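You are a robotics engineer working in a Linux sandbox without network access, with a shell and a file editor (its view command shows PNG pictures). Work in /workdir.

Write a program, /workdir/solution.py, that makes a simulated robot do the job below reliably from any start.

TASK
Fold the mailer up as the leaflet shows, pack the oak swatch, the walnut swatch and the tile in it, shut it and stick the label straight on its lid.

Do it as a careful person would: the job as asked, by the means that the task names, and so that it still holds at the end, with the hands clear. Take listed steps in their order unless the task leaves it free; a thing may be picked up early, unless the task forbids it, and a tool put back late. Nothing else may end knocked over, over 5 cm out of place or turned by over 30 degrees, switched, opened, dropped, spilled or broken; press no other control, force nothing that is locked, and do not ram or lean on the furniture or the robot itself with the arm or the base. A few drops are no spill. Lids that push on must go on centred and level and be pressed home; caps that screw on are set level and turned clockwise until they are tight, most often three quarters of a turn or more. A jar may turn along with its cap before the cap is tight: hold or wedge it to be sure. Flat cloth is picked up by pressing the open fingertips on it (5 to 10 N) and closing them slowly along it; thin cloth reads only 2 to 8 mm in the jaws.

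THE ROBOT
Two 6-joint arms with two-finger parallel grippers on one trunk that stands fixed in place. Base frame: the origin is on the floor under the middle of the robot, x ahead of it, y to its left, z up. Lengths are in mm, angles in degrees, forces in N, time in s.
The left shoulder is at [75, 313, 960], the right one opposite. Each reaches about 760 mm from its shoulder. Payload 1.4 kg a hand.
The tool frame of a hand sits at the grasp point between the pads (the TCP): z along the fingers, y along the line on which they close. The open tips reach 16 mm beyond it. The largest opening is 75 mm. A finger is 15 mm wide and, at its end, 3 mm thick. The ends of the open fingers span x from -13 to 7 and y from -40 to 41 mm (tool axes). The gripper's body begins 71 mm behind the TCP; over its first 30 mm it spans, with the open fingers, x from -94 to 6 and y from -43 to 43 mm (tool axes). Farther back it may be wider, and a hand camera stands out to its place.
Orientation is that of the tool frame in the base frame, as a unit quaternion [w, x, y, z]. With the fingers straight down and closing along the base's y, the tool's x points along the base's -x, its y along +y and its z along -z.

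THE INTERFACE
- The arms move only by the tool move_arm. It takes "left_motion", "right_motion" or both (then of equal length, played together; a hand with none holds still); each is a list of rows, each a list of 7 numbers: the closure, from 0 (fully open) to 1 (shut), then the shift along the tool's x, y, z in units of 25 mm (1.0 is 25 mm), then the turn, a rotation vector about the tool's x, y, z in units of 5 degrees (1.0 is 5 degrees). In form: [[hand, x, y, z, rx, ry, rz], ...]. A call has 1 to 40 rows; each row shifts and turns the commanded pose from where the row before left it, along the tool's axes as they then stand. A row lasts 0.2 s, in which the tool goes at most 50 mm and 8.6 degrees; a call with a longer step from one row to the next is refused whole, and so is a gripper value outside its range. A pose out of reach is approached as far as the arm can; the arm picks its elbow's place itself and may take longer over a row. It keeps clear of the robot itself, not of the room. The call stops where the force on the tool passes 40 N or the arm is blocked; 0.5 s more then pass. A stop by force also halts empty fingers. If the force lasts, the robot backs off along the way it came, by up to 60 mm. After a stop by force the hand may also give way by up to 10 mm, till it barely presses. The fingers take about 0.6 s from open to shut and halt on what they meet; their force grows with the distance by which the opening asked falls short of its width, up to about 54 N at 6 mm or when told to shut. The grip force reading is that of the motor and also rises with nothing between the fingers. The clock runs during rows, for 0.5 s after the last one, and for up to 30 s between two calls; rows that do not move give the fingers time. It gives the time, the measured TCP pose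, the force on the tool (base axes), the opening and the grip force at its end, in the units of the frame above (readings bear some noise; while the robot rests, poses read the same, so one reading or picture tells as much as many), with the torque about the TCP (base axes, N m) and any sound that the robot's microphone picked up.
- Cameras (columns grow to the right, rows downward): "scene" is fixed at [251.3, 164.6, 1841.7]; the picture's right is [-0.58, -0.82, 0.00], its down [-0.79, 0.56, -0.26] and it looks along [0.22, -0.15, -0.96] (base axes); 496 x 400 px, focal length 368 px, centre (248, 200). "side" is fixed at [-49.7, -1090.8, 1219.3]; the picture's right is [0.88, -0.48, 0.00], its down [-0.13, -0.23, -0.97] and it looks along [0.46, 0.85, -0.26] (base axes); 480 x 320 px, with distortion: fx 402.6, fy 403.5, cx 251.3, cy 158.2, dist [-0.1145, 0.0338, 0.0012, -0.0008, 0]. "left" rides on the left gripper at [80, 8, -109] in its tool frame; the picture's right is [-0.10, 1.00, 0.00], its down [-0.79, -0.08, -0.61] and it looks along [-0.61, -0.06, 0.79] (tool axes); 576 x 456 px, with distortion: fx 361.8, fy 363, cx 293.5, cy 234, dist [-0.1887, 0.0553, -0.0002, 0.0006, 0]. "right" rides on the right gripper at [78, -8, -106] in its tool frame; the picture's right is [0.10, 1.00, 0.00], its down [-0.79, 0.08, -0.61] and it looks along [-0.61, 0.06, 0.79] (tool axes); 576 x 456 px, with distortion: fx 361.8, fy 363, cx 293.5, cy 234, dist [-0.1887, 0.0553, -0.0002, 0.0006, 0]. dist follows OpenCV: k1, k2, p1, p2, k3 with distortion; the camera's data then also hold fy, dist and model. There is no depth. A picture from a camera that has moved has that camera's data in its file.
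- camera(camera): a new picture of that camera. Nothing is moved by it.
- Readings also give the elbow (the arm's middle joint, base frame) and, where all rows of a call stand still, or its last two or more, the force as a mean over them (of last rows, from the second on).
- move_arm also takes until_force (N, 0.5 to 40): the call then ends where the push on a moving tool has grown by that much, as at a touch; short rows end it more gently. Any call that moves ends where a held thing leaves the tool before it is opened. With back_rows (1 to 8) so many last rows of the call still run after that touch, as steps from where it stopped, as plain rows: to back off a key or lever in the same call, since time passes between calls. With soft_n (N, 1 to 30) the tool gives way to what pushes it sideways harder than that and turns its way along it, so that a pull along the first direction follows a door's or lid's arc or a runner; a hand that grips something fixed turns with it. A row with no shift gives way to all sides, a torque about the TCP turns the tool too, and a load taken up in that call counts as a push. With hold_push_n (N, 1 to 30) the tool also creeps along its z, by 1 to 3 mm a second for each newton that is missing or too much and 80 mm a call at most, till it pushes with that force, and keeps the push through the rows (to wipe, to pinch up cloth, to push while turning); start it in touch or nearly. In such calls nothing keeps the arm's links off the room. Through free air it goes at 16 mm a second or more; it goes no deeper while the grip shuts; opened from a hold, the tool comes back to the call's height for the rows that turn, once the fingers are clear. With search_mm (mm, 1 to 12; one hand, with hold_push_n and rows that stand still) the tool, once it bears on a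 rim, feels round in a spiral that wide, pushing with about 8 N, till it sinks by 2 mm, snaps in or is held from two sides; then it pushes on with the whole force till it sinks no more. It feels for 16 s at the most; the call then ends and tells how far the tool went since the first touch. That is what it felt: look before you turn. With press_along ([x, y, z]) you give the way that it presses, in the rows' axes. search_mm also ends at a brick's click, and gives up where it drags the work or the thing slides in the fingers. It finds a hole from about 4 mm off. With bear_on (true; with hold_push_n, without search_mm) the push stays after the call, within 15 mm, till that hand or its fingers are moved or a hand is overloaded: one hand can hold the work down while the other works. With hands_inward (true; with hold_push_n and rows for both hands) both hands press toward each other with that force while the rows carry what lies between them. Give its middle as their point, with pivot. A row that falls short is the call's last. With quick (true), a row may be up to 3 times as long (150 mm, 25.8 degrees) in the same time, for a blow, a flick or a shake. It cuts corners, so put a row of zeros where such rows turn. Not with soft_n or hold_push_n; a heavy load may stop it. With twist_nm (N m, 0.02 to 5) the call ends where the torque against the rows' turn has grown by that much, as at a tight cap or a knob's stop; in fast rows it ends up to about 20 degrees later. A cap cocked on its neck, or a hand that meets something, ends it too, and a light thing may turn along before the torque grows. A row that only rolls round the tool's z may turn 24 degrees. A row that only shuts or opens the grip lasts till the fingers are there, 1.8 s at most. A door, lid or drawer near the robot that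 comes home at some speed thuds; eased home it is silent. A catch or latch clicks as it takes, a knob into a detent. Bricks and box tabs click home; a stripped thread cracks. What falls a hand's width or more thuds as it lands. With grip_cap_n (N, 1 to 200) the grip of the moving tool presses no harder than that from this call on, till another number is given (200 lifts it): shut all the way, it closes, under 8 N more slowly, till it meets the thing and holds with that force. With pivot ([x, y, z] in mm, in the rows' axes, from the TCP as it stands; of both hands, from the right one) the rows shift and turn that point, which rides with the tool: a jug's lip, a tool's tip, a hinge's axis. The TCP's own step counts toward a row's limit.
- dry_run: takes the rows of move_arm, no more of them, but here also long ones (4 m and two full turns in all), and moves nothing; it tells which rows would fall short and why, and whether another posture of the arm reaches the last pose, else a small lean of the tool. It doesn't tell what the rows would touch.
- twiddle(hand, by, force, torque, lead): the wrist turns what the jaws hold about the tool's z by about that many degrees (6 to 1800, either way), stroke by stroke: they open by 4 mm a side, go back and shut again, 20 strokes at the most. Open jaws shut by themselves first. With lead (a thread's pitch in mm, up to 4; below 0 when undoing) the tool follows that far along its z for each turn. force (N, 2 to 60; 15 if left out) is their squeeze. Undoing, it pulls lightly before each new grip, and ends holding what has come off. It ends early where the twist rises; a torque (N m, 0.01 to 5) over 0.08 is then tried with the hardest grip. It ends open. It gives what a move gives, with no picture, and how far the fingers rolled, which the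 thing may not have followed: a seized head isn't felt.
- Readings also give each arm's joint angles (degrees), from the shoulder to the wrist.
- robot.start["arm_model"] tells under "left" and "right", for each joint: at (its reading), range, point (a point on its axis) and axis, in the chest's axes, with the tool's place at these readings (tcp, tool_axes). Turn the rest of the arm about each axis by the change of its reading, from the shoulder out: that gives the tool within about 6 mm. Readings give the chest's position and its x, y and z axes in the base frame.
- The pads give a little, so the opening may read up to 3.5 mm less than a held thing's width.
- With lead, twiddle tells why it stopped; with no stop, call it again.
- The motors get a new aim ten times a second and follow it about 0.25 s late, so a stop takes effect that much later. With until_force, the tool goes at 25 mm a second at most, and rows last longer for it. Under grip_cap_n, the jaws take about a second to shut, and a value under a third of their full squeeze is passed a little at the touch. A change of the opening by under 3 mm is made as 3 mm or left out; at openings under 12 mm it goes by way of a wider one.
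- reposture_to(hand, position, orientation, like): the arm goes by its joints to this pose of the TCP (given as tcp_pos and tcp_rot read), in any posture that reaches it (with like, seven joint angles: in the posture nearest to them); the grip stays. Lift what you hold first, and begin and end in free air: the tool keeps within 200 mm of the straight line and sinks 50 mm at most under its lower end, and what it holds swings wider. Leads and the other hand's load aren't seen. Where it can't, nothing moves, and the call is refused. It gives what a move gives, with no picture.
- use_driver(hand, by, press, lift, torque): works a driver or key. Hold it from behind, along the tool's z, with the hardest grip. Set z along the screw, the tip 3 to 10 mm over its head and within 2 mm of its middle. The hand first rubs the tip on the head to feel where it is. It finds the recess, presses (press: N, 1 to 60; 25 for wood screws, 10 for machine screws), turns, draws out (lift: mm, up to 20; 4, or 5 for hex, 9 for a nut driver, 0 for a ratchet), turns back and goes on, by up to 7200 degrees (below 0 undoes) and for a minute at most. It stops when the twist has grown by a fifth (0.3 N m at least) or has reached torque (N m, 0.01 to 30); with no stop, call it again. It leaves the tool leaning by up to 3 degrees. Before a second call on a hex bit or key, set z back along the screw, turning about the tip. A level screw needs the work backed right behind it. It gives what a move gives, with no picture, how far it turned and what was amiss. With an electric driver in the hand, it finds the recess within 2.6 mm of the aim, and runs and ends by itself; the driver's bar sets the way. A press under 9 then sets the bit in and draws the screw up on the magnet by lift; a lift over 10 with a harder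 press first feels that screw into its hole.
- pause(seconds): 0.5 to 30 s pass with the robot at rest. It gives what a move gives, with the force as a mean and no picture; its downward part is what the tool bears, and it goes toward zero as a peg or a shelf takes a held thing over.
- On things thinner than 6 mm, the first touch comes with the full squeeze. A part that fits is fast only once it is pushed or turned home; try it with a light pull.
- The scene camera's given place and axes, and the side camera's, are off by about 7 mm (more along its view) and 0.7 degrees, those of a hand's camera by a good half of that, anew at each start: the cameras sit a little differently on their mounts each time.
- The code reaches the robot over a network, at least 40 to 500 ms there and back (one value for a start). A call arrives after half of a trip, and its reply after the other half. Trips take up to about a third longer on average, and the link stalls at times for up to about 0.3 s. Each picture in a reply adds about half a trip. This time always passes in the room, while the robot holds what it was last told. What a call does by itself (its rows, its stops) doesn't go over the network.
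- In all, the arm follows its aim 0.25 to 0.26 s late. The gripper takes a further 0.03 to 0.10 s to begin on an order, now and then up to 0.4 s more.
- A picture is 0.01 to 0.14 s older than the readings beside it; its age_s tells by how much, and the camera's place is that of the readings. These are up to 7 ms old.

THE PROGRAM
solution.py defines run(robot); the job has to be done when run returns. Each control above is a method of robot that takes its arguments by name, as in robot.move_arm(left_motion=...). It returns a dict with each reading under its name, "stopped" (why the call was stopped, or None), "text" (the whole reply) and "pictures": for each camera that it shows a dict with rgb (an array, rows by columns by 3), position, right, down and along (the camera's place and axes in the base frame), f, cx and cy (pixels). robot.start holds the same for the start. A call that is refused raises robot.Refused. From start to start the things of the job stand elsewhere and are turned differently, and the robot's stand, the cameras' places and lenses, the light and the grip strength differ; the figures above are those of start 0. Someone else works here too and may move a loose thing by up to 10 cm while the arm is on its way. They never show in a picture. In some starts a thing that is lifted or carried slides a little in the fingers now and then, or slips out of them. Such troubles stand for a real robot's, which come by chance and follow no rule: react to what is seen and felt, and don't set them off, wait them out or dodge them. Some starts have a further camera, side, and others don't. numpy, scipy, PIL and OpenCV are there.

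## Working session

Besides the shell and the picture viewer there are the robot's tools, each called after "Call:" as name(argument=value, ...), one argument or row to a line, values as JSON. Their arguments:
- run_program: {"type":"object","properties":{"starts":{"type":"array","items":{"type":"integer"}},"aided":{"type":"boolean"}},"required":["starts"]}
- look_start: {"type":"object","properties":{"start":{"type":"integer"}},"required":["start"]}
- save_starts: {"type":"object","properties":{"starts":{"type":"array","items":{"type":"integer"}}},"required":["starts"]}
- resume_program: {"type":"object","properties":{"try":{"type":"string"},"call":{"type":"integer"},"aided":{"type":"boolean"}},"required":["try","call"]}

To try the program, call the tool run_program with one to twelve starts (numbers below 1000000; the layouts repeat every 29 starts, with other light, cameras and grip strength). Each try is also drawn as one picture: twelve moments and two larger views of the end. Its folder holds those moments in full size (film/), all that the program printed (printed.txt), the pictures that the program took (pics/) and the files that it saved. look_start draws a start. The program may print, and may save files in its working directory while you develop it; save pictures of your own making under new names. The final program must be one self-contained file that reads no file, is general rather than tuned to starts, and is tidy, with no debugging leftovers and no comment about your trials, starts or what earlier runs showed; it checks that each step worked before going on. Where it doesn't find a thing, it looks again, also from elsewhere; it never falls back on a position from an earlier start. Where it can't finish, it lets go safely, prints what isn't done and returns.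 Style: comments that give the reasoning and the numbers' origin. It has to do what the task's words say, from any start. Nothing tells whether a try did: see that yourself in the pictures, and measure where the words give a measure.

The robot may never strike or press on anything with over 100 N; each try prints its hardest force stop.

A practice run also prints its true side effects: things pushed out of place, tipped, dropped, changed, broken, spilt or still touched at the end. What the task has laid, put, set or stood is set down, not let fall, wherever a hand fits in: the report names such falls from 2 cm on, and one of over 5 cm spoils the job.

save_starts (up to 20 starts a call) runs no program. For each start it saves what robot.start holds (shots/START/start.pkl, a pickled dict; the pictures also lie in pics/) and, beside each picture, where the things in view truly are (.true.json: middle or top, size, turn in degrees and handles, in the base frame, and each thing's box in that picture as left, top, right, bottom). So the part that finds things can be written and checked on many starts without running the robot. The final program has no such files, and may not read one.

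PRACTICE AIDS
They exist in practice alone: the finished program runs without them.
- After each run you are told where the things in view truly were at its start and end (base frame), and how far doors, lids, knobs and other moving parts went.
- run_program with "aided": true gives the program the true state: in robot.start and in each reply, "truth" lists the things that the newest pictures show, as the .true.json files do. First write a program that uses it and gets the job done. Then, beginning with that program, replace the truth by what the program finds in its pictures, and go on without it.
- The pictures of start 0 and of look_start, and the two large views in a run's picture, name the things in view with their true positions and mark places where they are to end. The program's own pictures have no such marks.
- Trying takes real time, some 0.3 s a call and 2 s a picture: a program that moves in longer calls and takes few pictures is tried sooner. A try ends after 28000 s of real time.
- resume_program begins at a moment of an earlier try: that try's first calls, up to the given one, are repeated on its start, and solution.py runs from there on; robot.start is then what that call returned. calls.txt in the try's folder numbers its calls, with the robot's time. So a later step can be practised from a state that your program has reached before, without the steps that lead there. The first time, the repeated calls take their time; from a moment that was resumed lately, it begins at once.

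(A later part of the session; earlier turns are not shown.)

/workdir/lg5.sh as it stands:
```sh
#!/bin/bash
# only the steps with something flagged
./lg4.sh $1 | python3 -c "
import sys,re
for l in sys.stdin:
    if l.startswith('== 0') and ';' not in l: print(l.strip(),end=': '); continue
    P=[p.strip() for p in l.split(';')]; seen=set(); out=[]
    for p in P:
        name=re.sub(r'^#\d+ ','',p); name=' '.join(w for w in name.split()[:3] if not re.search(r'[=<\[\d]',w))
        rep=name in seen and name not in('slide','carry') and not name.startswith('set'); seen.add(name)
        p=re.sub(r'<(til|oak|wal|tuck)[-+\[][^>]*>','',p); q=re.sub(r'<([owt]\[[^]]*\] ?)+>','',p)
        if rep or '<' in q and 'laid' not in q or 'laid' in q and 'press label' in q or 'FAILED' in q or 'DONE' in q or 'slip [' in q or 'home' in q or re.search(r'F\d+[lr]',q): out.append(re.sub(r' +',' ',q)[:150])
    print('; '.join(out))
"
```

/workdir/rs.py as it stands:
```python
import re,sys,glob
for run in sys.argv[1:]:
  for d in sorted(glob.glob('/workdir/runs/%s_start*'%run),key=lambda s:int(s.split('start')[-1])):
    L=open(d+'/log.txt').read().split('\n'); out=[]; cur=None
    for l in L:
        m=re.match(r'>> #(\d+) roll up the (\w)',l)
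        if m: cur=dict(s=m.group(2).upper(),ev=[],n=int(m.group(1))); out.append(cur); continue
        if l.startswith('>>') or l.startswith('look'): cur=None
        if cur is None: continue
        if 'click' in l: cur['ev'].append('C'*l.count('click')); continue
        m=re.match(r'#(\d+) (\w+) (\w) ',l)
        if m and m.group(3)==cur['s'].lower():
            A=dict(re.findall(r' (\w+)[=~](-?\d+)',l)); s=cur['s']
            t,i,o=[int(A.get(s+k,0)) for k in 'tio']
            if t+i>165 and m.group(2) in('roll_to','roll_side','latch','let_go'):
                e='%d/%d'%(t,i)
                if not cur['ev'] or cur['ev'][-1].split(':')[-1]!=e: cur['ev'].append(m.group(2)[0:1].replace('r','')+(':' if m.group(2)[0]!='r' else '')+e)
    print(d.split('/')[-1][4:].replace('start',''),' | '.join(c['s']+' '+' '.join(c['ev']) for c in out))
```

Call:
run_program(
  starts=[30,31,32,34,57,59,62,65,71,75],
  aided=true,
)

```text
start 30: the program ran to its end; ended at 1880 s after 915 calls; force stops 2, the hardest at 40 N; side effects: none; picture: runs/082_start30/film.png
truly, at the start (base frame, mm): mailer middle [424.0, -99.0, 741.0], turned -68.0 degrees; oak swatch middle [461.0, 358.0, 748.0], turned -6.0 degrees; mailer inside top [427.0, -98.0, 743.0], turned -68.0 degrees; walnut swatch middle [573.0, 182.0, 748.0], turned -166.0 degrees; tile middle [471.0, 241.0, 748.0], turned 11.0 degrees; label middle [449.0, -402.0, 815.0], turned -83.0 degrees; mailer front wall middle [343.0, -133.0, 741.0], turned to 0.0 degrees (shut 90.0, open 0.0); mailer right front ear middle [387.0, -238.0, 741.0], turned to -0.0 degrees (shut 90.0, open 0.0); mailer right outer wall middle [471.0, -215.0, 741.0], turned to -0.0 degrees (shut 90.0, open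 0.0); mailer right wall top middle [485.0, -247.0, 741.0], turned to 0.0 degrees (shut 90.0, open 0.0); mailer left front ear middle [300.0, -26.0, 741.0], turned to -0.0 degrees (shut 90.0, open 0.0); mailer right inner wall middle [498.0, -278.0, 741.0], turned to 0.0 degrees (shut 90.0, open 0.0); mailer back wall middle [505.0, -65.0, 741.0], turned to -0.0 degrees (shut 90.0, open 0.0); mailer left outer wall middle [376.0, 16.0, 741.0], turned to -0.0 degrees (shut 90.0, open 0.0); mailer right back ear middle [548.0, -172.0, 741.0], turned to 0.0 degrees (shut 90.0, open 0.0); mailer left wall top middle [363.0, 49.0, 741.0], turned to 0.0 degrees (shut 90.0, open 0.0)
truly, at the end (base frame, mm): mailer middle [396.0, 12.0, 741.0], turned -87.0 degrees; oak swatch middle [398.0, 63.0, 751.0], turned 1.0 degrees; mailer inside top [400.0, 12.0, 743.0], turned -87.0 degrees; walnut swatch middle [404.0, -30.0, 751.0], turned -179.0 degrees; tile middle [403.0, 16.0, 751.0], turned 1.0 degrees; label middle [393.0, -6.0, 804.0], turned -87.0 degrees; mailer left wall top middle [390.0, 102.0, 805.0], turned to 84.2 degrees (shut 90.0, open 0.0); mailer left outer wall middle [390.0, 105.0, 773.0], turned to 89.6 degrees (shut 90.0, open 0.0); mailer left front ear middle [359.0, 100.0, 772.0], turned to 89.5 degrees (shut 90.0, open 0.0); mailer right wall top middle [401.0, -78.0, 805.0], turned to 84.7 degrees (shut 90.0, open 0.0); mailer left inner wall middle [391.0, 98.0, 774.0], turned to 95.1 degrees (shut 90.0, open 0.0); mailer left lid wing middle [392.0, 91.0, 779.0], turned to 95.4 degrees (shut 90.0, open 0.0); mailer left back ear middle [421.0, 103.0, 771.0], turned to 89.5 degrees (shut 90.0, open 0.0); mailer right front ear middle [369.0,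 -80.0, 772.0], turned to 89.5 degrees (shut 90.0, open 0.0); label feeder middle [496.0, -396.0, 777.0], turned -83.0 degrees; mailer right outer wall middle [401.0, -82.0, 773.0], turned to 89.6 degrees (shut 90.0, open 0.0)
truly, parts that move: mailer front wall turns from 90 (shut) to 0 (open) degrees: 0 at the start, 0 to 145.5 on the way, 89.3 at the end; mailer right front ear turns from 90 (shut) to 0 (open) degrees: -0 at the start, -25.2 to 148.1 on the way, 89.5 at the end; mailer right outer wall turns from 90 (shut) to 0 (open) degrees: -0 at the start, -7.3 to 90.4 on the way, 89.6 at the end; mailer right wall top turns from 90 (shut) to 0 (open) degrees: 0 at the start, -0.4 to 99.5 on the way, 84.7 at the end; mailer left front ear turns from 90 (shut) to 0 (open) degrees: -0 at the start, -25.2 to 149 on the way, 89.5 at the end; mailer right inner wall turns from 90 (shut) to 0 (open) degrees: 0 at the start, -0.1 to 109.6 on the way, 94.6 at the end; mailer back wall turns from 90 (shut) to 0 (open) degrees: -0 at the start, -0.2 to 144.8 on the way, 91.1 at the end; mailer left outer wall turns from 90 (shut) to 0 (open) degrees: -0 at the start, -5.5 to 90.4 on the way, 89.6 at the end

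start 31: the program ran to its end; ended at 1748 s after 887 calls; force stops 0; side effects: none; picture: runs/082_start31/film.png
truly, at the start (base frame, mm): mailer middle [415.0, -8.0, 741.0], turned -42.0 degrees; oak swatch middle [325.0, 371.0, 748.0], turned -124.0 degrees; mailer inside top [418.0, -5.0, 743.0], turned -42.0 degrees; walnut swatch middle [479.0, 374.0, 748.0], turned 68.0 degrees; tile middle [629.0, 421.0, 748.0], turned 128.0 degrees; label middle [303.0, -319.0, 815.0], turned -69.0 degrees; label feeder middle [348.0, -301.0, 777.0], turned -69.0 degrees; mailer right front ear middle [442.0, -149.0, 741.0], turned to -0.0 degrees (shut 90.0, open 0.0); mailer front wall middle [356.0, -73.0, 741.0], turned to 0.0 degrees (shut 90.0, open 0.0); mailer right inner wall middle [558.0, -139.0, 741.0], turned to 0.0 degrees (shut 90.0, open 0.0); mailer right wall top middle [533.0, -116.0, 741.0], turned to 0.0 degrees (shut 90.0, open 0.0); mailer right outer wall middle [507.0, -92.0, 741.0], turned to -0.0 degrees (shut 90.0, open 0.0)
truly, at the end (base frame, mm): mailer middle [385.0, 37.0, 741.0], turned -89.0 degrees; oak swatch middle [387.0, 88.0, 751.0], turned 177.0 degrees; mailer inside top [389.0, 37.0, 743.0], turned -89.0 degrees; walnut swatch middle [384.0, -4.0, 751.0], turned -3.0 degrees; tile middle [388.0, 42.0, 751.0], turned 177.0 degrees; label middle [384.0, 15.0, 804.0], turned -89.0 degrees; label feeder middle [348.0, -301.0, 777.0], turned -69.0 degrees; mailer left wall top middle [384.0, 127.0, 804.0], turned to 91.2 degrees (shut 90.0, open 0.0); mailer left front ear middle [352.0, 126.0, 772.0], turned to 89.5 degrees (shut 90.0, open 0.0); mailer left outer wall middle [384.0, 130.0,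 773.0], turned to 89.6 degrees (shut 90.0, open 0.0); mailer left lid wing middle [385.0, 117.0, 779.0], turned to 93.6 degrees (shut 90.0, open 0.0); mailer left inner wall middle [384.0, 123.0, 773.0], turned to 88.2 degrees (shut 90.0, open 0.0); mailer left back ear middle [415.0, 127.0, 771.0], turned to 89.5 degrees (shut 90.0, open 0.0); mailer right wall top middle [386.0, -53.0, 805.0], turned to 84.5 degrees (shut 90.0, open 0.0); mailer lid middle [385.0, 37.0, 802.0], turned to 91.2 degrees (shut 90.0, open 0.0); mailer right front ear middle [355.0, -54.0, 772.0], turned to 89.5 degrees (shut 90.0, open 0.0)
truly, parts that move: mailer right front ear turns from 90 (shut) to 0 (open) degrees: -0 at the start, -25.6 to 149.7 on the way, 89.5 at the end; mailer front wall turns from 90 (shut) to 0 (open) degrees: 0 at the start, 0 to 145.7 on the way, 89.4 at the end; mailer right inner wall turns from 90 (shut) to 0 (open) degrees: 0 at the start, 0 to 110.2 on the way, 94.9 at the end; mailer right wall top turns from 90 (shut) to 0 (open) degrees: 0 at the start, -0.4 to 98.7 on the way, 84.5 at the end; mailer right outer wall turns from 90 (shut) to 0 (open) degrees: -0 at the start, -7.6 to 90.4 on the way, 89.6 at the end; mailer left inner wall turns from 90 (shut) to 0 (open) degrees: 0 at the start, 0 to 110.8 on the way, 88.2 at the end; mailer left wall top turns from 90 (shut) to 0 (open) degrees: -0 at the start, -0.4 to 99.1 on the way, 91.2 at the end; mailer left back ear turns from 90 (shut) to 0 (open) degrees: 0 at the start, -26.8 to 148.5 on the way, 89.5 at the end

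start 32: the program ran to its end; ended at 1682 s after 861 calls; force stops 2, the hardest at 40 N; side effects: none; picture: runs/082_start32/film.png
truly, at the start (base frame, mm): mailer middle [475.0, 71.0, 741.0], turned -113.0 degrees; oak swatch middle [419.0, 481.0, 748.0], turned 9.0 degrees; mailer inside top [478.0, 70.0, 743.0], turned -113.0 degrees; walnut swatch middle [462.0, 373.0, 748.0], turned 73.0 degrees; tile middle [657.0, 246.0, 748.0], turned -176.0 degrees; label middle [528.0, -403.0, 815.0], turned -82.0 degrees; mailer right front ear middle [350.0, 0.0, 741.0], turned to -0.0 degrees (shut 90.0, open 0.0); mailer left front ear middle [440.0, 211.0, 741.0], turned to -0.0 degrees (shut 90.0, open 0.0); mailer front wall middle [394.0, 106.0, 741.0], turned to 0.0 degrees (shut 90.0, open 0.0); mailer right wall top middle [412.0, -76.0, 741.0], turned to 0.0 degrees (shut 90.0, open 0.0); mailer right inner wall middle [398.0, -107.0, 741.0], turned to 0.0 degrees (shut 90.0, open 0.0); mailer right outer wall middle [425.0, -44.0, 741.0], turned to -0.0 degrees (shut 90.0, open 0.0); mailer left outer wall middle [524.0, 186.0, 741.0], turned to -0.0 degrees (shut 90.0, open 0.0); mailer left wall top middle [537.0, 218.0, 741.0], turned to 0.0 degrees (shut 90.0, open 0.0); mailer left inner wall middle [551.0, 250.0, 741.0], turned to 0.0 degrees (shut 90.0, open 0.0); mailer right back ear middle [509.0, -68.0, 741.0], turned to 0.0 degrees (shut 90.0, open 0.0)
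truly, at the end (base frame, mm): mailer middle [396.0, 20.0, 741.0], turned -89.0 degrees; oak swatch middle [397.0, 69.0, 751.0], turned 0.0 degrees; mailer inside top [400.0, 20.0, 743.0], turned -89.0 degrees; walnut swatch middle [393.0, -24.0, 751.0], turned 2.0 degrees; tile middle [397.0, 22.0, 751.0], turned -179.0 degrees; label middle [397.0, 1.0, 804.0], turned -89.0 degrees; mailer left wall top middle [394.0, 110.0, 805.0], turned to 88.9 degrees (shut 90.0, open 0.0); mailer left front ear middle [362.0, 109.0, 772.0], turned to 89.5 degrees (shut 90.0, open 0.0); mailer left outer wall middle [394.0, 113.0, 773.0], turned to 89.6 degrees (shut 90.0, open 0.0); mailer left lid wing middle [395.0, 101.0, 779.0], turned to 92.4 degrees (shut 90.0, open 0.0); mailer left inner wall middle [394.0, 106.0, 774.0], turned to 90.4 degrees (shut 90.0, open 0.0); mailer right wall top middle [398.0, -71.0, 805.0], turned to 86.7 degrees (shut 90.0, open 0.0); mailer left back ear middle [425.0, 110.0, 771.0], turned to 89.5 degrees (shut 90.0, open 0.0); mailer right front ear middle [366.0, -71.0, 772.0], turned to 89.5 degrees (shut 90.0, open 0.0); mailer right outer wall middle [398.0, -74.0, 773.0], turned to 89.6 degrees (shut 90.0, open 0.0); mailer right inner wall middle [398.0, -67.0, 774.0], turned to 92.7 degrees (shut 90.0, open 0.0)
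truly, parts that move: mailer right front ear turns from 90 (shut) to 0 (open) degrees: -0 at the start, -23.7 to 148.8 on the way, 89.5 at the end; mailer left front ear turns from 90 (shut) to 0 (open) degrees: -0 at the start, -23.7 to 149.4 on the way, 89.5 at the end; mailer front wall turns from 90 (shut) to 0 (open) degrees: 0 at the start, 0 to 145 on the way, 89.3 at the end; mailer right wall top turns from 90 (shut) to 0 (open) degrees: 0 at the start, -0.6 to 99.6 on the way, 86.7 at the end; mailer right inner wall turns from 90 (shut) to 0 (open) degrees: 0 at the start, 0 to 110.1 on the way, 92.7 at the end; mailer right outer wall turns from 90 (shut) to 0 (open) degrees: -0 at the start, -7.7 to 90.4 on the way, 89.6 at the end; mailer left outer wall turns from 90 (shut) to 0 (open) degrees: -0 at the start, -6.4 to 90.4 on the way, 89.6 at the end; mailer left wall top turns from 90 (shut) to 0 (open) degrees: 0 at the start, -0.4 to 99 on the way, 88.9 at the end
Trying to set the tile aside: the tile has been moved.

start 34: the program ran to its end; ended at 159 s after 94 calls; force stops 0; side effects: none; picture: runs/082_start34/film.png
truly, at the start (base frame, mm): mailer middle [451.0, 137.0, 741.0], turned -77.0 degrees; oak swatch middle [485.0, 422.0, 748.0], turned 10.0 degrees; mailer inside top [455.0, 138.0, 743.0], turned -77.0 degrees; walnut swatch middle [492.0, 577.0, 748.0], turned -60.0 degrees; tile middle [644.0, 392.0, 748.0], turned -66.0 degrees; label middle [578.0, -208.0, 815.0], turned -95.0 degrees; mailer right front ear middle [393.0, 5.0, 741.0], turned to -0.0 degrees (shut 90.0, open 0.0); mailer front wall middle [365.0, 117.0, 741.0], turned to -0.0 degrees (shut 90.0, open 0.0); mailer right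 outer wall middle [479.0, 15.0, 741.0], turned to -0.0 degrees (shut 90.0, open 0.0); mailer right wall top middle [487.0, -19.0, 741.0], turned to 0.0 degrees (shut 90.0, open 0.0); mailer right inner wall middle [495.0, -52.0, 741.0], turned to 0.0 degrees (shut 90.0, open 0.0); mailer left front ear middle [340.0, 229.0, 741.0], turned to -0.0 degrees (shut 90.0, open 0.0); mailer right back ear middle [561.0, 45.0, 741.0], turned to 0.0 degrees (shut 90.0, open 0.0); mailer left outer wall middle [422.0, 258.0, 741.0], turned to -0.0 degrees (shut 90.0, open 0.0); mailer back wall middle [536.0, 157.0, 741.0], turned to -0.0 degrees (shut 90.0, open 0.0); mailer left wall top middle [414.0, 292.0, 741.0], turned to 0.0 degrees (shut 90.0, open 0.0)
truly, at the end (base frame, mm): mailer middle [451.0, 137.0, 741.0], turned -77.0 degrees; oak swatch middle [485.0, 422.0, 748.0], turned 10.0 degrees; mailer inside top [455.0, 138.0, 743.0], turned -77.0 degrees; walnut swatch middle [492.0, 577.0, 748.0], turned -60.0 degrees; tile middle [690.0, 441.0, 748.0], turned -65.0 degrees; label middle [578.0, -208.0, 815.0], turned -95.0 degrees; mailer left front ear middle [340.0, 229.0, 741.0], turned to -0.0 degrees (shut 90.0, open 0.0); mailer left wall top middle [414.0, 292.0, 741.0], turned to 0.0 degrees (shut 90.0, open 0.0); mailer left outer wall middle [422.0, 258.0, 741.0], turned to -0.0 degrees (shut 90.0, open 0.0); mailer left inner wall middle [406.0, 326.0, 741.0], turned to 0.0 degrees (shut 90.0, open 0.0); mailer front wall middle [365.0, 117.0, 741.0], turned to -0.0 degrees (shut 90.0, open 0.0); mailer left back ear middle [509.0, 268.0, 741.0], turned to 0.0 degrees (shut 90.0, open 0.0); mailer back wall middle [536.0, 157.0, 741.0], turned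 to -0.0 degrees (shut 90.0, open 0.0); mailer right inner wall middle [495.0, -52.0, 741.0], turned to 0.0 degrees (shut 90.0, open 0.0); label feeder middle [626.0, -212.0, 777.0], turned -95.0 degrees; mailer left lid wing middle [597.0, 279.0, 741.0], turned to 0.0 degrees (shut 90.0, open 0.0)
truly, parts that move: mailer right front ear turns from 90 (shut) to 0 (open) degrees: -0 at the start, -0 to -0 on the way, -0 at the end; mailer front wall turns from 90 (shut) to 0 (open) degrees: -0 at the start, -0 to -0 on the way, -0 at the end; mailer right outer wall turns from 90 (shut) to 0 (open) degrees: -0 at the start, -0 to -0 on the way, -0 at the end; mailer right wall top turns from 90 (shut) to 0 (open) degrees: 0 at the start, 0 to 0 on the way, 0 at the end; mailer right inner wall turns from 90 (shut) to 0 (open) degrees: 0 at the start, 0 to 0 on the way, 0 at the end; mailer left front ear turns from 90 (shut) to 0 (open) degrees: -0 at the start, -0 to -0 on the way, -0 at the end; mailer right back ear turns from 90 (shut) to 0 (open) degrees: 0 at the start, 0 to 0 on the way, 0 at the end; mailer left outer wall turns from 90 (shut) to 0 (open) degrees: -0 at the start, -0 to -0 on the way, -0 at the end
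Trying to set the tile aside: the tile has been moved.
Trying to set the tile aside: the tile is out of reach.
Trying to set the tile aside: the tile is out of reach.
Trying to set the tile aside: the tile is out of reach.
Trying to set the tile aside: the tile is out of reach.
Trying to set the tile aside: the tile is out of reach.

start 57: the program ran to its end; ended at 2085 s after 886 calls; force stops 3, the hardest at 40 N; side effects: none; picture: runs/082_start57/film.png
truly, at the start (base frame, mm): mailer middle [332.0, 24.0, 741.0], turned -87.0 degrees; oak swatch middle [568.0, 296.0, 748.0], turned 144.0 degrees; mailer inside top [336.0, 24.0, 743.0], turned -87.0 degrees; walnut swatch middle [284.0, 295.0, 748.0], turned 113.0 degrees; tile middle [292.0, 408.0, 748.0], turned 107.0 degrees; label middle [395.0, -359.0, 815.0], turned -64.0 degrees; mailer left inner wall middle [322.0, 218.0, 741.0], turned to 0.0 degrees (shut 90.0, open 0.0); mailer left wall top middle [323.0, 183.0, 741.0], turned to 0.0 degrees (shut 90.0, open 0.0); mailer left outer wall middle [325.0, 149.0, 741.0], turned to -0.0 degrees (shut 90.0, open 0.0); mailer left back ear middle [412.0, 143.0, 741.0], turned to 0.0 degrees (shut 90.0, open 0.0); mailer right front ear middle [252.0, -96.0, 741.0], turned to -0.0 degrees (shut 90.0, open 0.0); mailer front wall middle [245.0, 19.0, 741.0], turned to 0.0 degrees (shut 90.0, open 0.0); mailer right outer wall middle [339.0, -101.0, 741.0], turned to -0.0 degrees (shut 90.0, open 0.0); mailer left front ear middle [239.0, 134.0, 741.0], turned to -0.0 degrees (shut 90.0, open 0.0); mailer right wall top middle [341.0, -136.0, 741.0], turned to 0.0 degrees (shut 90.0, open 0.0); mailer right inner wall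 middle [343.0, -170.0, 741.0], turned to 0.0 degrees (shut 90.0, open 0.0)
truly, at the end (base frame, mm): mailer middle [392.0, 4.0, 741.0], turned -86.0 degrees; oak swatch middle [394.0, 55.0, 751.0], turned -178.0 degrees; mailer inside top [396.0, 4.0, 743.0], turned -86.0 degrees; walnut swatch middle [394.0, -39.0, 751.0], turned -177.0 degrees; tile middle [396.0, 8.0, 751.0], turned 2.0 degrees; label middle [399.0, -15.0, 804.0], turned -86.0 degrees; label feeder middle [439.0, -338.0, 777.0], turned -64.0 degrees; mailer left wall top middle [385.0, 94.0, 805.0], turned to 86.7 degrees (shut 90.0, open 0.0); mailer right wall top middle [398.0, -86.0, 805.0], turned to 82.9 degrees (shut 90.0, open 0.0); mailer left outer wall middle [385.0, 97.0, 773.0], turned to 89.6 degrees (shut 90.0, open 0.0); mailer left front ear middle [354.0, 92.0, 772.0], turned to 89.5 degrees (shut 90.0, open 0.0); mailer right front ear middle [366.0, -88.0, 772.0], turned to 89.5 degrees (shut 90.0, open 0.0); mailer left inner wall middle [386.0, 90.0, 774.0], turned to 92.6 degrees (shut 90.0, open 0.0); mailer left lid wing middle [387.0, 85.0, 779.0], turned to 93.3 degrees (shut 90.0, open 0.0); mailer right outer wall middle [398.0, -89.0, 773.0], turned to 89.6 degrees (shut 90.0, open 0.0); mailer right inner wall middle [398.0, -82.0, 774.0], turned to 96.4 degrees (shut 90.0, open 0.0)
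truly, parts that move: mailer left inner wall turns from 90 (shut) to 0 (open) degrees: 0 at the start, 0 to 109.5 on the way, 92.6 at the end; mailer left wall top turns from 90 (shut) to 0 (open) degrees: 0 at the start, -0.4 to 99 on the way, 86.7 at the end; mailer left outer wall turns from 90 (shut) to 0 (open) degrees: -0 at the start, -6.5 to 90.4 on the way, 89.6 at the end; mailer left back ear turns from 90 (shut) to 0 (open) degrees: 0 at the start, -26.1 to 148.8 on the way, 89.5 at the end; mailer right front ear turns from 90 (shut) to 0 (open) degrees: -0 at the start, -23.7 to 148.1 on the way, 89.5 at the end; mailer front wall turns from 90 (shut) to 0 (open) degrees: 0 at the start, -0.1 to 145 on the way, 89.3 at the end; mailer right outer wall turns from 90 (shut) to 0 (open) degrees: -0 at the start, -7.1 to 90.4 on the way, 89.6 at the end; mailer left front ear turns from 90 (shut) to 0 (open) degrees: -0 at the start, -23.7 to 148.8 on the way, 89.5 at the end

start 59: the program ran to its end; ended at 1936 s after 1017 calls; force stops 0; side effects: none; picture: runs/082_start59/film.png
truly, at the start (base frame, mm): mailer middle [424.0, -99.0, 741.0], turned -68.0 degrees; oak swatch middle [461.0, 358.0, 748.0], turned -6.0 degrees; mailer inside top [427.0, -98.0, 743.0], turned -68.0 degrees; walnut swatch middle [573.0, 182.0, 748.0], turned -166.0 degrees; tile middle [471.0, 241.0, 748.0], turned 11.0 degrees; label middle [449.0, -402.0, 815.0], turned -83.0 degrees; label feeder middle [496.0, -396.0, 777.0], turned -83.0 degrees; mailer right front ear middle [387.0, -238.0, 741.0], turned to -0.0 degrees (shut 90.0, open 0.0); mailer right inner wall middle [498.0, -278.0, 741.0], turned to 0.0 degrees (shut 90.0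, open 0.0); mailer right wall top middle [485.0, -247.0, 741.0], turned to 0.0 degrees (shut 90.0, open 0.0); mailer right outer wall middle [471.0, -215.0, 741.0], turned to -0.0 degrees (shut 90.0, open 0.0); mailer front wall middle [343.0, -133.0, 741.0], turned to 0.0 degrees (shut 90.0, open 0.0)
truly, at the end (base frame, mm): mailer middle [360.0, 4.0, 741.0], turned -90.0 degrees; oak swatch middle [369.0, 54.0, 751.0], turned -5.0 degrees; mailer inside top [364.0, 4.0, 743.0], turned -90.0 degrees; walnut swatch middle [367.0, -39.0, 751.0], turned 175.0 degrees; tile middle [367.0, 8.0, 751.0], turned -5.0 degrees; label middle [449.0, -402.0, 815.0], turned -83.0 degrees; mailer left lid wing middle [385.0, 84.0, 856.0], turned to 94.2 degrees (shut 90.0, open 0.0); mailer right lid wing middle [386.0, -77.0, 856.0], turned to 92.9 degrees (shut 90.0, open 0.0); mailer left wall top middle [360.0, 94.0, 805.0], turned to 84.0 degrees (shut 90.0, open 0.0); mailer right wall top middle [361.0, -87.0, 805.0], turned to 83.0 degrees (shut 90.0, open 0.0); mailer left outer wall middle [360.0, 97.0, 773.0], turned to 89.6 degrees (shut 90.0, open 0.0); mailer left front ear middle [329.0, 94.0, 772.0], turned to 89.5 degrees (shut 90.0, open 0.0); mailer tuck flap middle [373.0, 4.0, 905.0], turned to 96.8 degrees (shut 90.0, open 0.0); mailer left inner wall middle [360.0, 90.0, 774.0], turned to 95.4 degrees (shut 90.0, open 0.0); mailer left back ear middle [391.0, 94.0, 771.0], turned to 89.5 degrees (shut 90.0, open 0.0); mailer right outer wall middle [361.0, -90.0, 773.0], turned to 89.6 degrees (shut 90.0, open 0.0)
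truly, parts that move: mailer right front ear turns from 90 (shut) to 0 (open) degrees: -0 at the start, -24 to 149.9 on the way, 89.5 at the end; mailer right inner wall turns from 90 (shut) to 0 (open) degrees: 0 at the start, 0 to 111 on the way, 96.3 at the end; mailer right wall top turns from 90 (shut) to 0 (open) degrees: 0 at the start, -0.4 to 99.2 on the way, 83 at the end; mailer right outer wall turns from 90 (shut) to 0 (open) degrees: -0 at the start, -7.1 to 90.4 on the way, 89.6 at the end; mailer front wall turns from 90 (shut) to 0 (open) degrees: 0 at the start, 0 to 145.1 on the way, 90.1 at the end; mailer left inner wall turns from 90 (shut) to 0 (open) degrees: 0 at the start, 0 to 109.7 on the way, 95.4 at the end; mailer left wall top turns from 90 (shut) to 0 (open) degrees: 0 at the start, -0.4 to 98.1 on the way, 84 at the end; mailer left outer wall turns from 90 (shut) to 0 (open) degrees: -0 at the start, -7.7 to 90.4 on the way, 89.6 at the end
Trying to carry the mailer into place: no free way for the left hand.
Trying to carry the mailer into place: no free way for the left hand.
Trying to carry the mailer into place: no free way for the left hand.
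Trying to carry the mailer into place: no free way for the left hand.
Trying to carry the mailer into place: no free way for the left hand.
Trying to carry the mailer into place: no free way for the left hand.
Trying to carry the mailer into place: no free way for the left hand.
Trying to carry the mailer into place: no free way for the left hand.
Trying to carry the mailer into place: no free way for the left hand.
Trying to carry the mailer into place: no free way for the left hand.
Trying to carry the mailer into place: no free way for the left hand.
Trying to carry the mailer into place: no free way for the left hand.
Trying to carry the mailer into place: no free way for the left hand.
Trying to carry the mailer into place: no free way for the left hand.
Trying to carry the mailer into place: no free way for the left hand.
Trying to carry the mailer into place: no free way for the left hand.
Trying to carry the mailer into place: no free way for the left hand.

start 62: the program ran to its end; ended at 1835 s after 923 calls; force stops 2, the hardest at 40 N; side effects: none; picture: runs/082_start62/film.png
truly, at the start (base frame, mm): mailer middle [488.0, -71.0, 741.0], turned 48.0 degrees; oak swatch middle [540.0, 180.0, 748.0], turned -146.0 degrees; mailer inside top [485.0, -68.0, 743.0], turned 48.0 degrees; walnut swatch middle [460.0, 264.0, 748.0], turned 175.0 degrees; tile middle [311.0, 367.0, 748.0], turned 3.0 degrees; label middle [301.0, -338.0, 815.0], turned -86.0 degrees; label feeder middle [349.0, -335.0, 777.0], turned -86.0 degrees; mailer left inner wall middle [359.0, -216.0, 741.0], turned to 0.0 degrees (shut 90.0, open 0.0); mailer left wall top middle [382.0, -190.0, 741.0], turned to 0.0 degrees (shut 90.0, open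 0.0); mailer left front ear middle [476.0, -214.0, 741.0], turned to -0.0 degrees (shut 90.0, open 0.0); mailer left outer wall middle [405.0, -164.0, 741.0], turned to -0.0 degrees (shut 90.0, open 0.0)
truly, at the end (base frame, mm): mailer middle [401.0, 25.0, 741.0], turned -88.0 degrees; oak swatch middle [398.0, 74.0, 751.0], turned -180.0 degrees; mailer inside top [405.0, 25.0, 743.0], turned -88.0 degrees; walnut swatch middle [405.0, -18.0, 751.0], turned -180.0 degrees; tile middle [404.0, 28.0, 751.0], turned 0.0 degrees; label middle [404.0, 1.0, 804.0], turned -88.0 degrees; label feeder middle [349.0, -335.0, 777.0], turned -86.0 degrees; mailer left wall top middle [397.0, 115.0, 805.0], turned to 82.0 degrees (shut 90.0, open 0.0); mailer left front ear middle [365.0, 114.0, 772.0], turned to 89.5 degrees (shut 90.0, open 0.0); mailer left outer wall middle [397.0, 118.0, 773.0], turned to 89.6 degrees (shut 90.0, open 0.0); mailer right wall top middle [404.0, -65.0, 805.0], turned to 85.5 degrees (shut 90.0, open 0.0); mailer left inner wall middle [397.0, 111.0, 774.0], turned to 97.3 degrees (shut 90.0, open 0.0); mailer left lid wing middle [399.0, 105.0, 779.0], turned to 93.6 degrees (shut 90.0, open 0.0); mailer left back ear middle [428.0, 116.0, 771.0], turned to 89.5 degrees (shut 90.0, open 0.0); mailer right front ear middle [372.0, -67.0, 772.0], turned to 89.5 degrees (shut 90.0, open 0.0); mailer right outer wall middle [404.0, -69.0, 773.0], turned to 89.6 degrees (shut 90.0, open 0.0)
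truly, parts that move: mailer left inner wall turns from 90 (shut) to 0 (open) degrees: 0 at the start, 0 to 110 on the way, 97.3 at the end; mailer left wall top turns from 90 (shut) to 0 (open) degrees: 0 at the start, -0.4 to 98.9 on the way, 82 at the end; mailer left front ear turns from 90 (shut) to 0 (open) degrees: -0 at the start, -24.7 to 149.2 on the way, 89.5 at the end; mailer left outer wall turns from 90 (shut) to 0 (open) degrees: -0 at the start, -4.1 to 90.4 on the way, 89.6 at the end; mailer tuck flap turns from 90 (shut) to 0 (open) degrees: -0 at the start, -0 to 140 on the way, 88.3 at the end; mailer right lid wing turns from 90 (shut) to 0 (open) degrees: 0 at the start, -2.4 to 156.4 on the way, 91 at the end; mailer lid turns from 90 (shut) to 0 (open) degrees: -0 at the start, -83.4 to 91.3 on the way, 91.3 at the end; mailer right back ear turns from 90 (shut) to 0 (open) degrees: 0 at the start, -11.9 to 147.7 on the way, 89.5 at the end
Trying to pack the tile: the tile has been moved.

start 65: the program ran to its end; ended at 2014 s after 904 calls; force stops 3, the hardest at 40 N; side effects: none; picture: runs/082_start65/film.png
truly, at the start (base frame, mm): mailer middle [376.0, -58.0, 741.0], turned -121.0 degrees; oak swatch middle [353.0, 210.0, 748.0], turned 81.0 degrees; mailer inside top [379.0, -60.0, 743.0], turned -121.0 degrees; walnut swatch middle [332.0, 355.0, 748.0], turned -31.0 degrees; tile middle [530.0, 293.0, 748.0], turned 12.0 degrees; label middle [475.0, -475.0, 815.0], turned -83.0 degrees; mailer right outer wall middle [311.0, -165.0, 741.0], turned to -0.0 degrees (shut 90.0, open 0.0); mailer right front ear middle [242.0, -112.0, 741.0], turned to -0.0 degrees (shut 90.0, open 0.0);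 mailer right wall top middle [293.0, -195.0, 741.0], turned to 0.0 degrees (shut 90.0, open 0.0); mailer front wall middle [301.0, -13.0, 741.0], turned to 0.0 degrees (shut 90.0, open 0.0); mailer right back ear middle [391.0, -201.0, 741.0], turned to 0.0 degrees (shut 90.0, open 0.0); mailer right inner wall middle [276.0, -224.0, 741.0], turned to 0.0 degrees (shut 90.0, open 0.0); mailer back wall middle [451.0, -104.0, 741.0], turned to -0.0 degrees (shut 90.0, open 0.0); mailer right lid wing middle [471.0, -238.0, 741.0], turned to 0.0 degrees (shut 90.0, open 0.0); mailer left outer wall middle [440.0, 49.0, 741.0], turned to -0.0 degrees (shut 90.0, open 0.0); mailer left front ear middle [361.0, 85.0, 741.0], turned to -0.0 degrees (shut 90.0, open 0.0)
truly, at the end (base frame, mm): mailer middle [412.0, 29.0, 741.0], turned -81.0 degrees; oak swatch middle [405.0, 80.0, 751.0], turned -172.0 degrees; mailer inside top [416.0, 30.0, 743.0], turned -81.0 degrees; walnut swatch middle [418.0, -12.0, 751.0], turned 8.0 degrees; tile middle [411.0, 33.0, 751.0], turned 8.0 degrees; label middle [414.0, 14.0, 804.0], turned -81.0 degrees; mailer left wall top middle [397.0, 119.0, 805.0], turned to 84.8 degrees (shut 90.0, open 0.0); mailer left outer wall middle [397.0, 122.0, 773.0], turned to 89.6 degrees (shut 90.0, open 0.0); mailer left front ear middle [366.0, 113.0, 772.0], turned to 89.5 degrees (shut 90.0, open 0.0); mailer left lid wing middle [400.0, 109.0, 779.0], turned to 93.0 degrees (shut 90.0, open 0.0); mailer left inner wall middle [398.0, 115.0, 774.0], turned to 94.5 degrees (shut 90.0, open 0.0); mailer left back ear middle [428.0, 123.0, 771.0], turned to 89.5 degrees (shut 90.0, open 0.0); mailer right wall top middle [426.0, -60.0,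 805.0], turned to 83.6 degrees (shut 90.0, open 0.0); mailer right front ear middle [394.0, -65.0, 772.0], turned to 89.5 degrees (shut 90.0, open 0.0); mailer right outer wall middle [426.0, -63.0, 773.0], turned to 89.6 degrees (shut 90.0, open 0.0); mailer right inner wall middle [425.0, -56.0, 774.0], turned to 95.7 degrees (shut 90.0, open 0.0)
truly, parts that move: mailer right outer wall turns from 90 (shut) to 0 (open) degrees: -0 at the start, -5.5 to 90.4 on the way, 89.6 at the end; mailer right front ear turns from 90 (shut) to 0 (open) degrees: -0 at the start, -27.9 to 147.5 on the way, 89.5 at the end; mailer right wall top turns from 90 (shut) to 0 (open) degrees: 0 at the start, -0.4 to 98.9 on the way, 83.6 at the end; mailer front wall turns from 90 (shut) to 0 (open) degrees: 0 at the start, 0 to 146.9 on the way, 89.3 at the end; mailer right back ear turns from 90 (shut) to 0 (open) degrees: 0 at the start, -11.7 to 149 on the way, 89.5 at the end; mailer right inner wall turns from 90 (shut) to 0 (open) degrees: 0 at the start, 0 to 110.9 on the way, 95.7 at the end; mailer back wall turns from 90 (shut) to 0 (open) degrees: -0 at the start, -0.1 to 145.6 on the way, 91.1 at the end; mailer right lid wing turns from 90 (shut) to 0 (open) degrees: 0 at the start, -1.6 to 169.7 on the way, 92.3 at the end

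start 71: the program ran to its end; ended at 1993 s after 893 calls; force stops 1, the hardest at 40 N; side effects: none; picture: runs/082_start71/film.png
truly, at the start (base frame, mm): mailer middle [452.0, 55.0, 741.0], turned -94.0 degrees; oak swatch middle [575.0, 270.0, 748.0], turned 112.0 degrees; mailer inside top [456.0, 55.0, 743.0], turned -94.0 degrees; walnut swatch middle [538.0, 493.0, 748.0], turned -152.0 degrees; tile middle [711.0, 278.0, 748.0], turned -43.0 degrees; label middle [460.0, -346.0, 815.0], turned -114.0 degrees; mailer left front ear middle [374.0, 177.0, 741.0], turned to -0.0 degrees (shut 90.0, open 0.0); mailer right front ear middle [356.0, -53.0, 741.0], turned to -0.0 degrees (shut 90.0, open 0.0); mailer left inner wall middle [467.0, 249.0, 741.0], turned to 0.0 degrees (shut 90.0, open 0.0); mailer left wall top middle [464.0, 215.0, 741.0], turned to 0.0 degrees (shut 90.0, open 0.0); mailer left outer wall middle [461.0, 180.0, 741.0], turned to -0.0 degrees (shut 90.0, open 0.0); mailer front wall middle [364.0, 62.0, 741.0], turned to -0.0 degrees (shut 90.0, open 0.0); mailer right outer wall middle [442.0, -69.0, 741.0], turned to -0.0 degrees (shut 90.0, open 0.0); mailer right wall top middle [439.0, -104.0, 741.0], turned to 0.0 degrees (shut 90.0, open 0.0); mailer right inner wall middle [437.0, -138.0, 741.0], turned to 0.0 degrees (shut 90.0, open 0.0); mailer left back ear middle [547.0, 163.0, 741.0], turned to 0.0 degrees (shut 90.0, open 0.0)
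truly, at the end (base frame, mm): mailer middle [393.0, 16.0, 741.0], turned -89.0 degrees; oak swatch middle [393.0, 65.0, 751.0], turned 177.0 degrees; mailer inside top [397.0, 16.0, 743.0], turned -89.0 degrees; walnut swatch middle [390.0, -28.0, 751.0], turned 177.0 degrees; tile middle [395.0, 18.0, 751.0], turned -3.0 degrees; label middle [395.0, -4.0, 804.0], turned -90.0 degrees; mailer left wall top middle [392.0, 106.0, 805.0], turned to 82.9 degrees (shut 90.0, open 0.0); mailer left front ear middle [360.0, 105.0, 772.0], turned to 89.5 degrees (shut 90.0, open 0.0); mailer left outer wall middle [391.0, 109.0, 773.0], turned to 89.6 degrees (shut 90.0, open 0.0); mailer right wall top middle [394.0, -75.0, 804.0], turned to 90.7 degrees (shut 90.0, open 0.0); mailer left inner wall middle [392.0, 102.0, 774.0], turned to 96.4 degrees (shut 90.0, open 0.0); mailer left lid wing middle [393.0, 96.0, 779.0], turned to 92.9 degrees (shut 90.0, open 0.0); mailer left back ear middle [422.0, 106.0, 771.0], turned to 89.5 degrees (shut 90.0, open 0.0); label feeder middle [504.0, -366.0, 777.0], turned -114.0 degrees; mailer right front ear middle [363.0, -75.0, 772.0], turned to 89.5 degrees (shut 90.0, open 0.0); mailer right outer wall middle [394.0, -78.0, 773.0], turned to 89.6 degrees (shut 90.0, open 0.0)
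truly, parts that move: mailer left front ear turns from 90 (shut) to 0 (open) degrees: -0 at the start, -22.2 to 149 on the way, 89.5 at the end; mailer right front ear turns from 90 (shut) to 0 (open) degrees: -0 at the start, -22.2 to 149.1 on the way, 89.5 at the end; mailer left inner wall turns from 90 (shut) to 0 (open) degrees: 0 at the start, 0 to 110.3 on the way, 96.4 at the end; mailer left wall top turns from 90 (shut) to 0 (open) degrees: 0 at the start, -0.4 to 99 on the way, 82.9 at the end; mailer left outer wall turns from 90 (shut) to 0 (open) degrees: -0 at the start, -5.4 to 90.4 on the way, 89.6 at the end; mailer front wall turns from 90 (shut) to 0 (open) degrees: -0 at the start, -0 to 144.4 on the way, 89.3 at the end; mailer right outer wall turns from 90 (shut) to 0 (open) degrees: -0 at the start, -7.5 to 90.4 on the way, 89.6 at the end; mailer right wall top turns from 90 (shut) to 0 (open) degrees: 0 at the start, -0.4 to 99.3 on the way, 90.7 at the end

start 75: the program ran to its end; ended at 2034 s after 906 calls; force stops 1, the hardest at 40 N; side effects: none; picture: runs/082_start75/film.png
truly, at the start (base frame, mm): mailer middle [515.0, 12.0, 741.0], turned 109.0 degrees; oak swatch middle [393.0, 437.0, 748.0], turned 100.0 degrees; mailer inside top [511.0, 11.0, 743.0], turned 109.0 degrees; walnut swatch middle [396.0, 301.0, 748.0], turned 112.0 degrees; tile middle [514.0, 269.0, 748.0], turned -173.0 degrees; label middle [392.0, -388.0, 815.0], turned -114.0 degrees; mailer lid middle [350.0, -46.0, 741.0], turned to -0.0 degrees (shut 90.0, open 0.0); mailer tuck flap middle [272.0, -73.0, 741.0], turned to -0.0 degrees (shut 90.0, open 0.0); mailer left lid wing middle [385.0, -145.0, 741.0],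 turned to 0.0 degrees (shut 90.0, open 0.0); mailer back wall middle [432.0, -17.0, 741.0], turned to -0.0 degrees (shut 90.0, open 0.0); mailer left back ear middle [471.0, -125.0, 741.0], turned to 0.0 degrees (shut 90.0, open 0.0); mailer right lid wing middle [315.0, 53.0, 741.0], turned to 0.0 degrees (shut 90.0, open 0.0); mailer right back ear middle [395.0, 92.0, 741.0], turned to 0.0 degrees (shut 90.0, open 0.0); mailer left outer wall middle [556.0, -106.0, 741.0], turned to -0.0 degrees (shut 90.0, open 0.0); mailer left wall top middle [568.0, -139.0, 741.0], turned to 0.0 degrees (shut 90.0, open 0.0); mailer left inner wall middle [579.0, -171.0, 741.0], turned to 0.0 degrees (shut 90.0, open 0.0)
truly, at the end (base frame, mm): mailer middle [403.0, 1.0, 741.0], turned -87.0 degrees; oak swatch middle [401.0, 54.0, 751.0], turned -1.0 degrees; mailer inside top [407.0, 1.0, 743.0], turned -87.0 degrees; walnut swatch middle [404.0, -38.0, 751.0], turned 179.0 degrees; tile middle [408.0, 8.0, 751.0], turned 179.0 degrees; label middle [407.0, -20.0, 804.0], turned -87.0 degrees; mailer right wall top middle [408.0, -89.0, 805.0], turned to 86.6 degrees (shut 90.0, open 0.0); mailer left wall top middle [399.0, 91.0, 805.0], turned to 84.1 degrees (shut 90.0, open 0.0); label feeder middle [435.0, -407.0, 777.0], turned -114.0 degrees; mailer right front ear middle [376.0, -91.0, 772.0], turned to 89.5 degrees (shut 90.0, open 0.0); mailer left front ear middle [368.0, 89.0, 772.0], turned to 89.5 degrees (shut 90.0, open 0.0); mailer right outer wall middle [408.0, -93.0, 773.0], turned to 89.6 degrees (shut 90.0, open 0.0); mailer left outer wall middle [399.0, 94.0, 773.0], turned to 89.6 degrees (shut 90.0, open 0.0); mailer right inner wall middle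 [407.0, -85.0, 774.0], turned to 92.8 degrees (shut 90.0, open 0.0); mailer right lid wing middle [408.0, -80.0, 779.0], turned to 93.6 degrees (shut 90.0, open 0.0); mailer left inner wall middle [399.0, 87.0, 774.0], turned to 95.2 degrees (shut 90.0, open 0.0)
truly, parts that move: mailer lid turns from 90 (shut) to 0 (open) degrees: -0 at the start, -86.1 to 91.4 on the way, 91.3 at the end; mailer tuck flap turns from 90 (shut) to 0 (open) degrees: -0 at the start, -0 to 142.6 on the way, 88.2 at the end; mailer left lid wing turns from 90 (shut) to 0 (open) degrees: 0 at the start, -1.7 to 157.5 on the way, 92.6 at the end; mailer back wall turns from 90 (shut) to 0 (open) degrees: -0 at the start, -0.1 to 146.2 on the way, 91 at the end; mailer left back ear turns from 90 (shut) to 0 (open) degrees: 0 at the start, -27.2 to 149.6 on the way, 89.5 at the end; mailer right lid wing turns from 90 (shut) to 0 (open) degrees: 0 at the start, -1.8 to 157.8 on the way, 93.6 at the end; mailer right back ear turns from 90 (shut) to 0 (open) degrees: 0 at the start, -14.2 to 147.5 on the way, 89.5 at the end; mailer left outer wall turns from 90 (shut) to 0 (open) degrees: -0 at the start, -8.1 to 90.4 on the way, 89.6 at the end
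Trying to set the tile aside: the tile slipped out of the fingers.
```

```bash
cd /workdir && ./lg5.sh 082; python3 rs.py 082 | grep -v "CC.*CC"
```

```text
== 082_start30: #131 slide F139l F140l off[2, 12, 4]; == slip [-2.7 -5.1 0 ] 0.3 <laid[17 -3]-0.3>; #869 press label on <laid[18 -3]-0.3>; == DONE
== 082_start31: == slip [1.4 -1.8 0 ] 1.1 <laid[22 1]-0.0>; #841 press label on <laid[21 1]-0.1>; == DONE
== 082_start32: #78 set tile <trouble #80 tile has been moved>; #108 slide F115l off[4, 3, -16]; #395 roll left F423r B=88 Lo=90 Lt=90 Li=90; == slip [-1.7 0 0 ] 1.0 <laid[19 2]0.2>; #815 press label on <laid[19 2]-0.4>; == DONE
== 082_start34: #58 set tile <trouble #60 tile has been moved>; #67 set tile <trouble #67 tile is out of reach>; #72 set tile <trouble #72 tile is out of reach>; #77 set tile <trouble #77 tile is out of reach>; #82 set tile <trouble #82 tile is out of reach>; #87 set tile <trouble #87 tile is out of reach> <FAILED several tries to set tile aside came to nothing>
== 082_start57: #129 slide F137l; == slip [-0.7 4.8 0 ] 1.9 tuck=85 <laid[20 7]0.5>; #836 press label on F846l F871l <laid[20 7]-0.6>; == DONE
== 082_start59: #828 carry <trouble #828 no free way for left hand>; #839 carry <trouble #839 no free way for left hand>; #850 carry <trouble #850 no free way for left hand>; #861 carry <trouble #861 no free way for left hand>; #872 carry <trouble #872 no free way for left hand>; #883 carry <trouble #883 no free way for left hand>; #894 carry <trouble #894 no free way for left hand>; #905 carry <trouble #905 no free way for left hand>; #916 carry <trouble #916 no free way for left hand>; #927 carry <trouble #927 no free way for left hand>; #938 carry <trouble #938 no free way for left hand>; #949 carry <trouble #949 no free way for left hand>;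 #960 carry <trouble #960 no free way for left hand>; #971 carry <trouble #971 no free way for left hand>; #982 carry <trouble #982 no free way for left hand>; #993 carry <trouble #993 no free way for left hand>; #1004 carry <trouble #1004 no free way for left hand> <FAILED several tries to carry mailer into place came to nothing>
== 082_start62: #596 pack tile <trouble #598 tile has been moved> <search ['tile']>; #616 pack tile ; == slip [2.9 0.9 0 ] 0.4 <laid[23 3]0.0>; #873 press label on F887l F890l <laid[23 3]-0.2>; == DONE
== 082_start65: #116 slide F124l F125l F126l off[-6, 25, -4]; == slip [-3.5 -1.7 0 ] 1.0 <laid[16 0]0.0>; #858 press label on <laid[16 0]-0.1>; == DONE
== 082_start71: #97 slide F105l; == slip [-1.1 0 0 ] 0.3 <laid[20 5]-0.3>; #845 press label on <laid[20 4]-0.4>; == DONE
== 082_start75: #78 set tile <trouble #86 tile slipped out of fingers> <search ['tile']>; #117 slide F124l off[-3, 10, 6]; == slip [2.2 2.1 0 ] 1.9 tuck=85 <laid[21 4]-0.0>; #860 press label on <laid[21 4]0.3>; == DONE

34 
```

```bash
cd /workdir && sed -n 95,122p src/h_move.py; cat jb.py; grep -n "^look\|^>>" runs/082_start59/log.txt | sed -n '/pack the tile/,$p' | head -24 | sed 's/F=90 B=90//; s/[LR][FB]e=90 //g; s/[LR][oti]=90 //g' | cut -c1-150
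```

```text
                break
        else:
            raise Trouble("the hands find no hold on the blank")
        self.press({arm: path[0] for arm, path in poses.items()}, PRESS - 3)
        self.body.move_both({arm: [self.dragging(pose, path) for pose in path] for arm, path in poses.items()},
                            step=12, rest=1)
        self.body.settle(*poses, within=5, rounds=2, only=(X, Y), most=15)
        self.lift_off(*poses)
        self.room.mailer = start.toward(after, share)

    def sample_grasp(self, name, tidy=False):
        """The best grasp across the sample's width, or None. One that is not tidy may be askew or off centre."""
        box, arm, found = self.room.things[name], self.left, []
        out, _ = arm.outward(box.centre)
        along = out + wrap(box.yaw - out, 180)
        for heading in (along, along - 180 * np.sign(along - out)):
            for skew in (0,) if tidy else (0, 12, 24, 34):
                for tilt in (25, 31, 37) if tidy else (25, 31, 37, 43, 15, 5):
                    for back in (0,) if tidy else (0, 12, 22):
                        cost = skew + back + abs(tilt - 25) / 2 + abs(heading - out) / 10
                        place = box.centre - back * turn(Z * heading)[:, 0] - Z * (SAMPLE[2] / 2 - 3.5)
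                        R = tool(heading - skew * np.sign(heading - out), tilt)
                        found.append((cost, Pose(place + Z * TIP_HALF * sin(tilt), R, 72 if skew else 66)))
        for _, pose in sorted(found, key=lambda each: each[0]):
            if self.room.margin(arm, [pose, pose.but(Z * 28)], (name, "table") + tuple(NAMES)) > 4:
                return pose
        return None

from off import *
exec(open('src/x_dev.py').read().split('class Dev')[0])
def job(run,pat):
    f=sorted(glob.glob('runs/%s/st/%s_look.pkl'%(run,pat)))[0]; x=dec(pickle.load(open(f,'rb'))); j=Job(FakeRobot())
    j.__dict__.update(x['job']); j.room.__dict__.update(x['room'])
    for a in j.body.arms: a.__dict__.update(x[a.name])
    return j
if __name__=='__main__':
  for run,call,stage in (('071_start3',180,'walls'),('071_start2',310,'ears'),('071_start2',394,'left'),('071_start2',464,'right'),('071_start2',565,'lid')):
    j=job(run,call); P=j.usual_place(stage); print(stage,j.mailer.origin,'%.0f'%j.mailer.yaw,{k:np.round(v.origin[:2]).tolist()+[v.yaw] for k,v in j.places.items() if k==stage},['%d:%.0f'%(x,j.margin_at(P.shifted(x-P.origin[0],0,0),stage)) for x in range(376,430,8)])
    if stage=='walls': print(['%.0f'%min(BEAM.gap(arm_balls(j.left,j.left.solve(j.wall_grip(j.left,Mailer((x,30,740),0).toward(Mailer((392,15,740),-89),t)).but(Z*22),spare=0),0)[:-6]) for t in (0,.1,.2,.4)) for x in range(376,430,8)])
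339:>> #608 pack the tile
355:look pack  lid=-48 tuck=9 Rw=-2 Lw=-1 | 388 18 0 y271 off [-0.2  0.6] 0.0
357:>> #640 push the samples together
376:look gather  lid=-48 tuck=9 Rw=-2 Lw=-1 | 388 17 0 y271 off [ 0.4 -0. ] 0.0
378:>> #677 raise the lid
391:look raise_lid  lid=-5 tuck=8 Rw=3 | 385 16 0 y271 off [ 1.2 -3.3] -0.8
392:>> #702 fold in the left wing
408:look fold_wing  lid=-5 tuck=7 Rw=3 Lw=95 | 387 16 0 y271 off [0.6 2.1] -0.1
409:>> #734 fold in the right wing
425:look fold_wing  lid=-6 tuck=7 Rw=94 Lw=95 | 390 15 0 y271 off [0.1 3.4] 0.2
426:>> #765 fold in the tuck flap
441:look fold_tuck  lid=-6 tuck=80 Rw=94 Lw=95 | 391 16 0 y270 off [-0.5  0.7] -0.4
442:>> #798 shut the lid
459:look shut_lid  lid=9 tuck=98 Rw=93 Lw=95 | 349 8 0 y271 off [  8.  -41.8] 0.6
460:>> #828 carry the mailer into place
462:look carry  lid=9 tuck=98 Rw=93 Lw=95 | 350 8 0 y271 off [0.1 0.5] -0.1
463:>> #839 carry the mailer into place
465:look carry  lid=9 tuck=98 Rw=93 Lw=95 | 350 7 0 y271 off [0.4 0. ] 0.0
466:>> #850 carry the mailer into place
468:look carry  lid=9 tuck=98 Rw=93 Lw=95 | 350 7 0 y271 off [-0.2  0.3] 0.0
469:>> #861 carry the mailer into place
471:look carry  lid=10 tuck=98 Rw=93 Lw=95 | 350 7 0 y271 off [ 0.  -0.4] -0.0
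472:>> #872 carry the mailer into place
474:look carry  lid=9 tuck=98 Rw=93 Lw=95 | 350 8 0 y271 off [-0.1  0.1] 0.0
```

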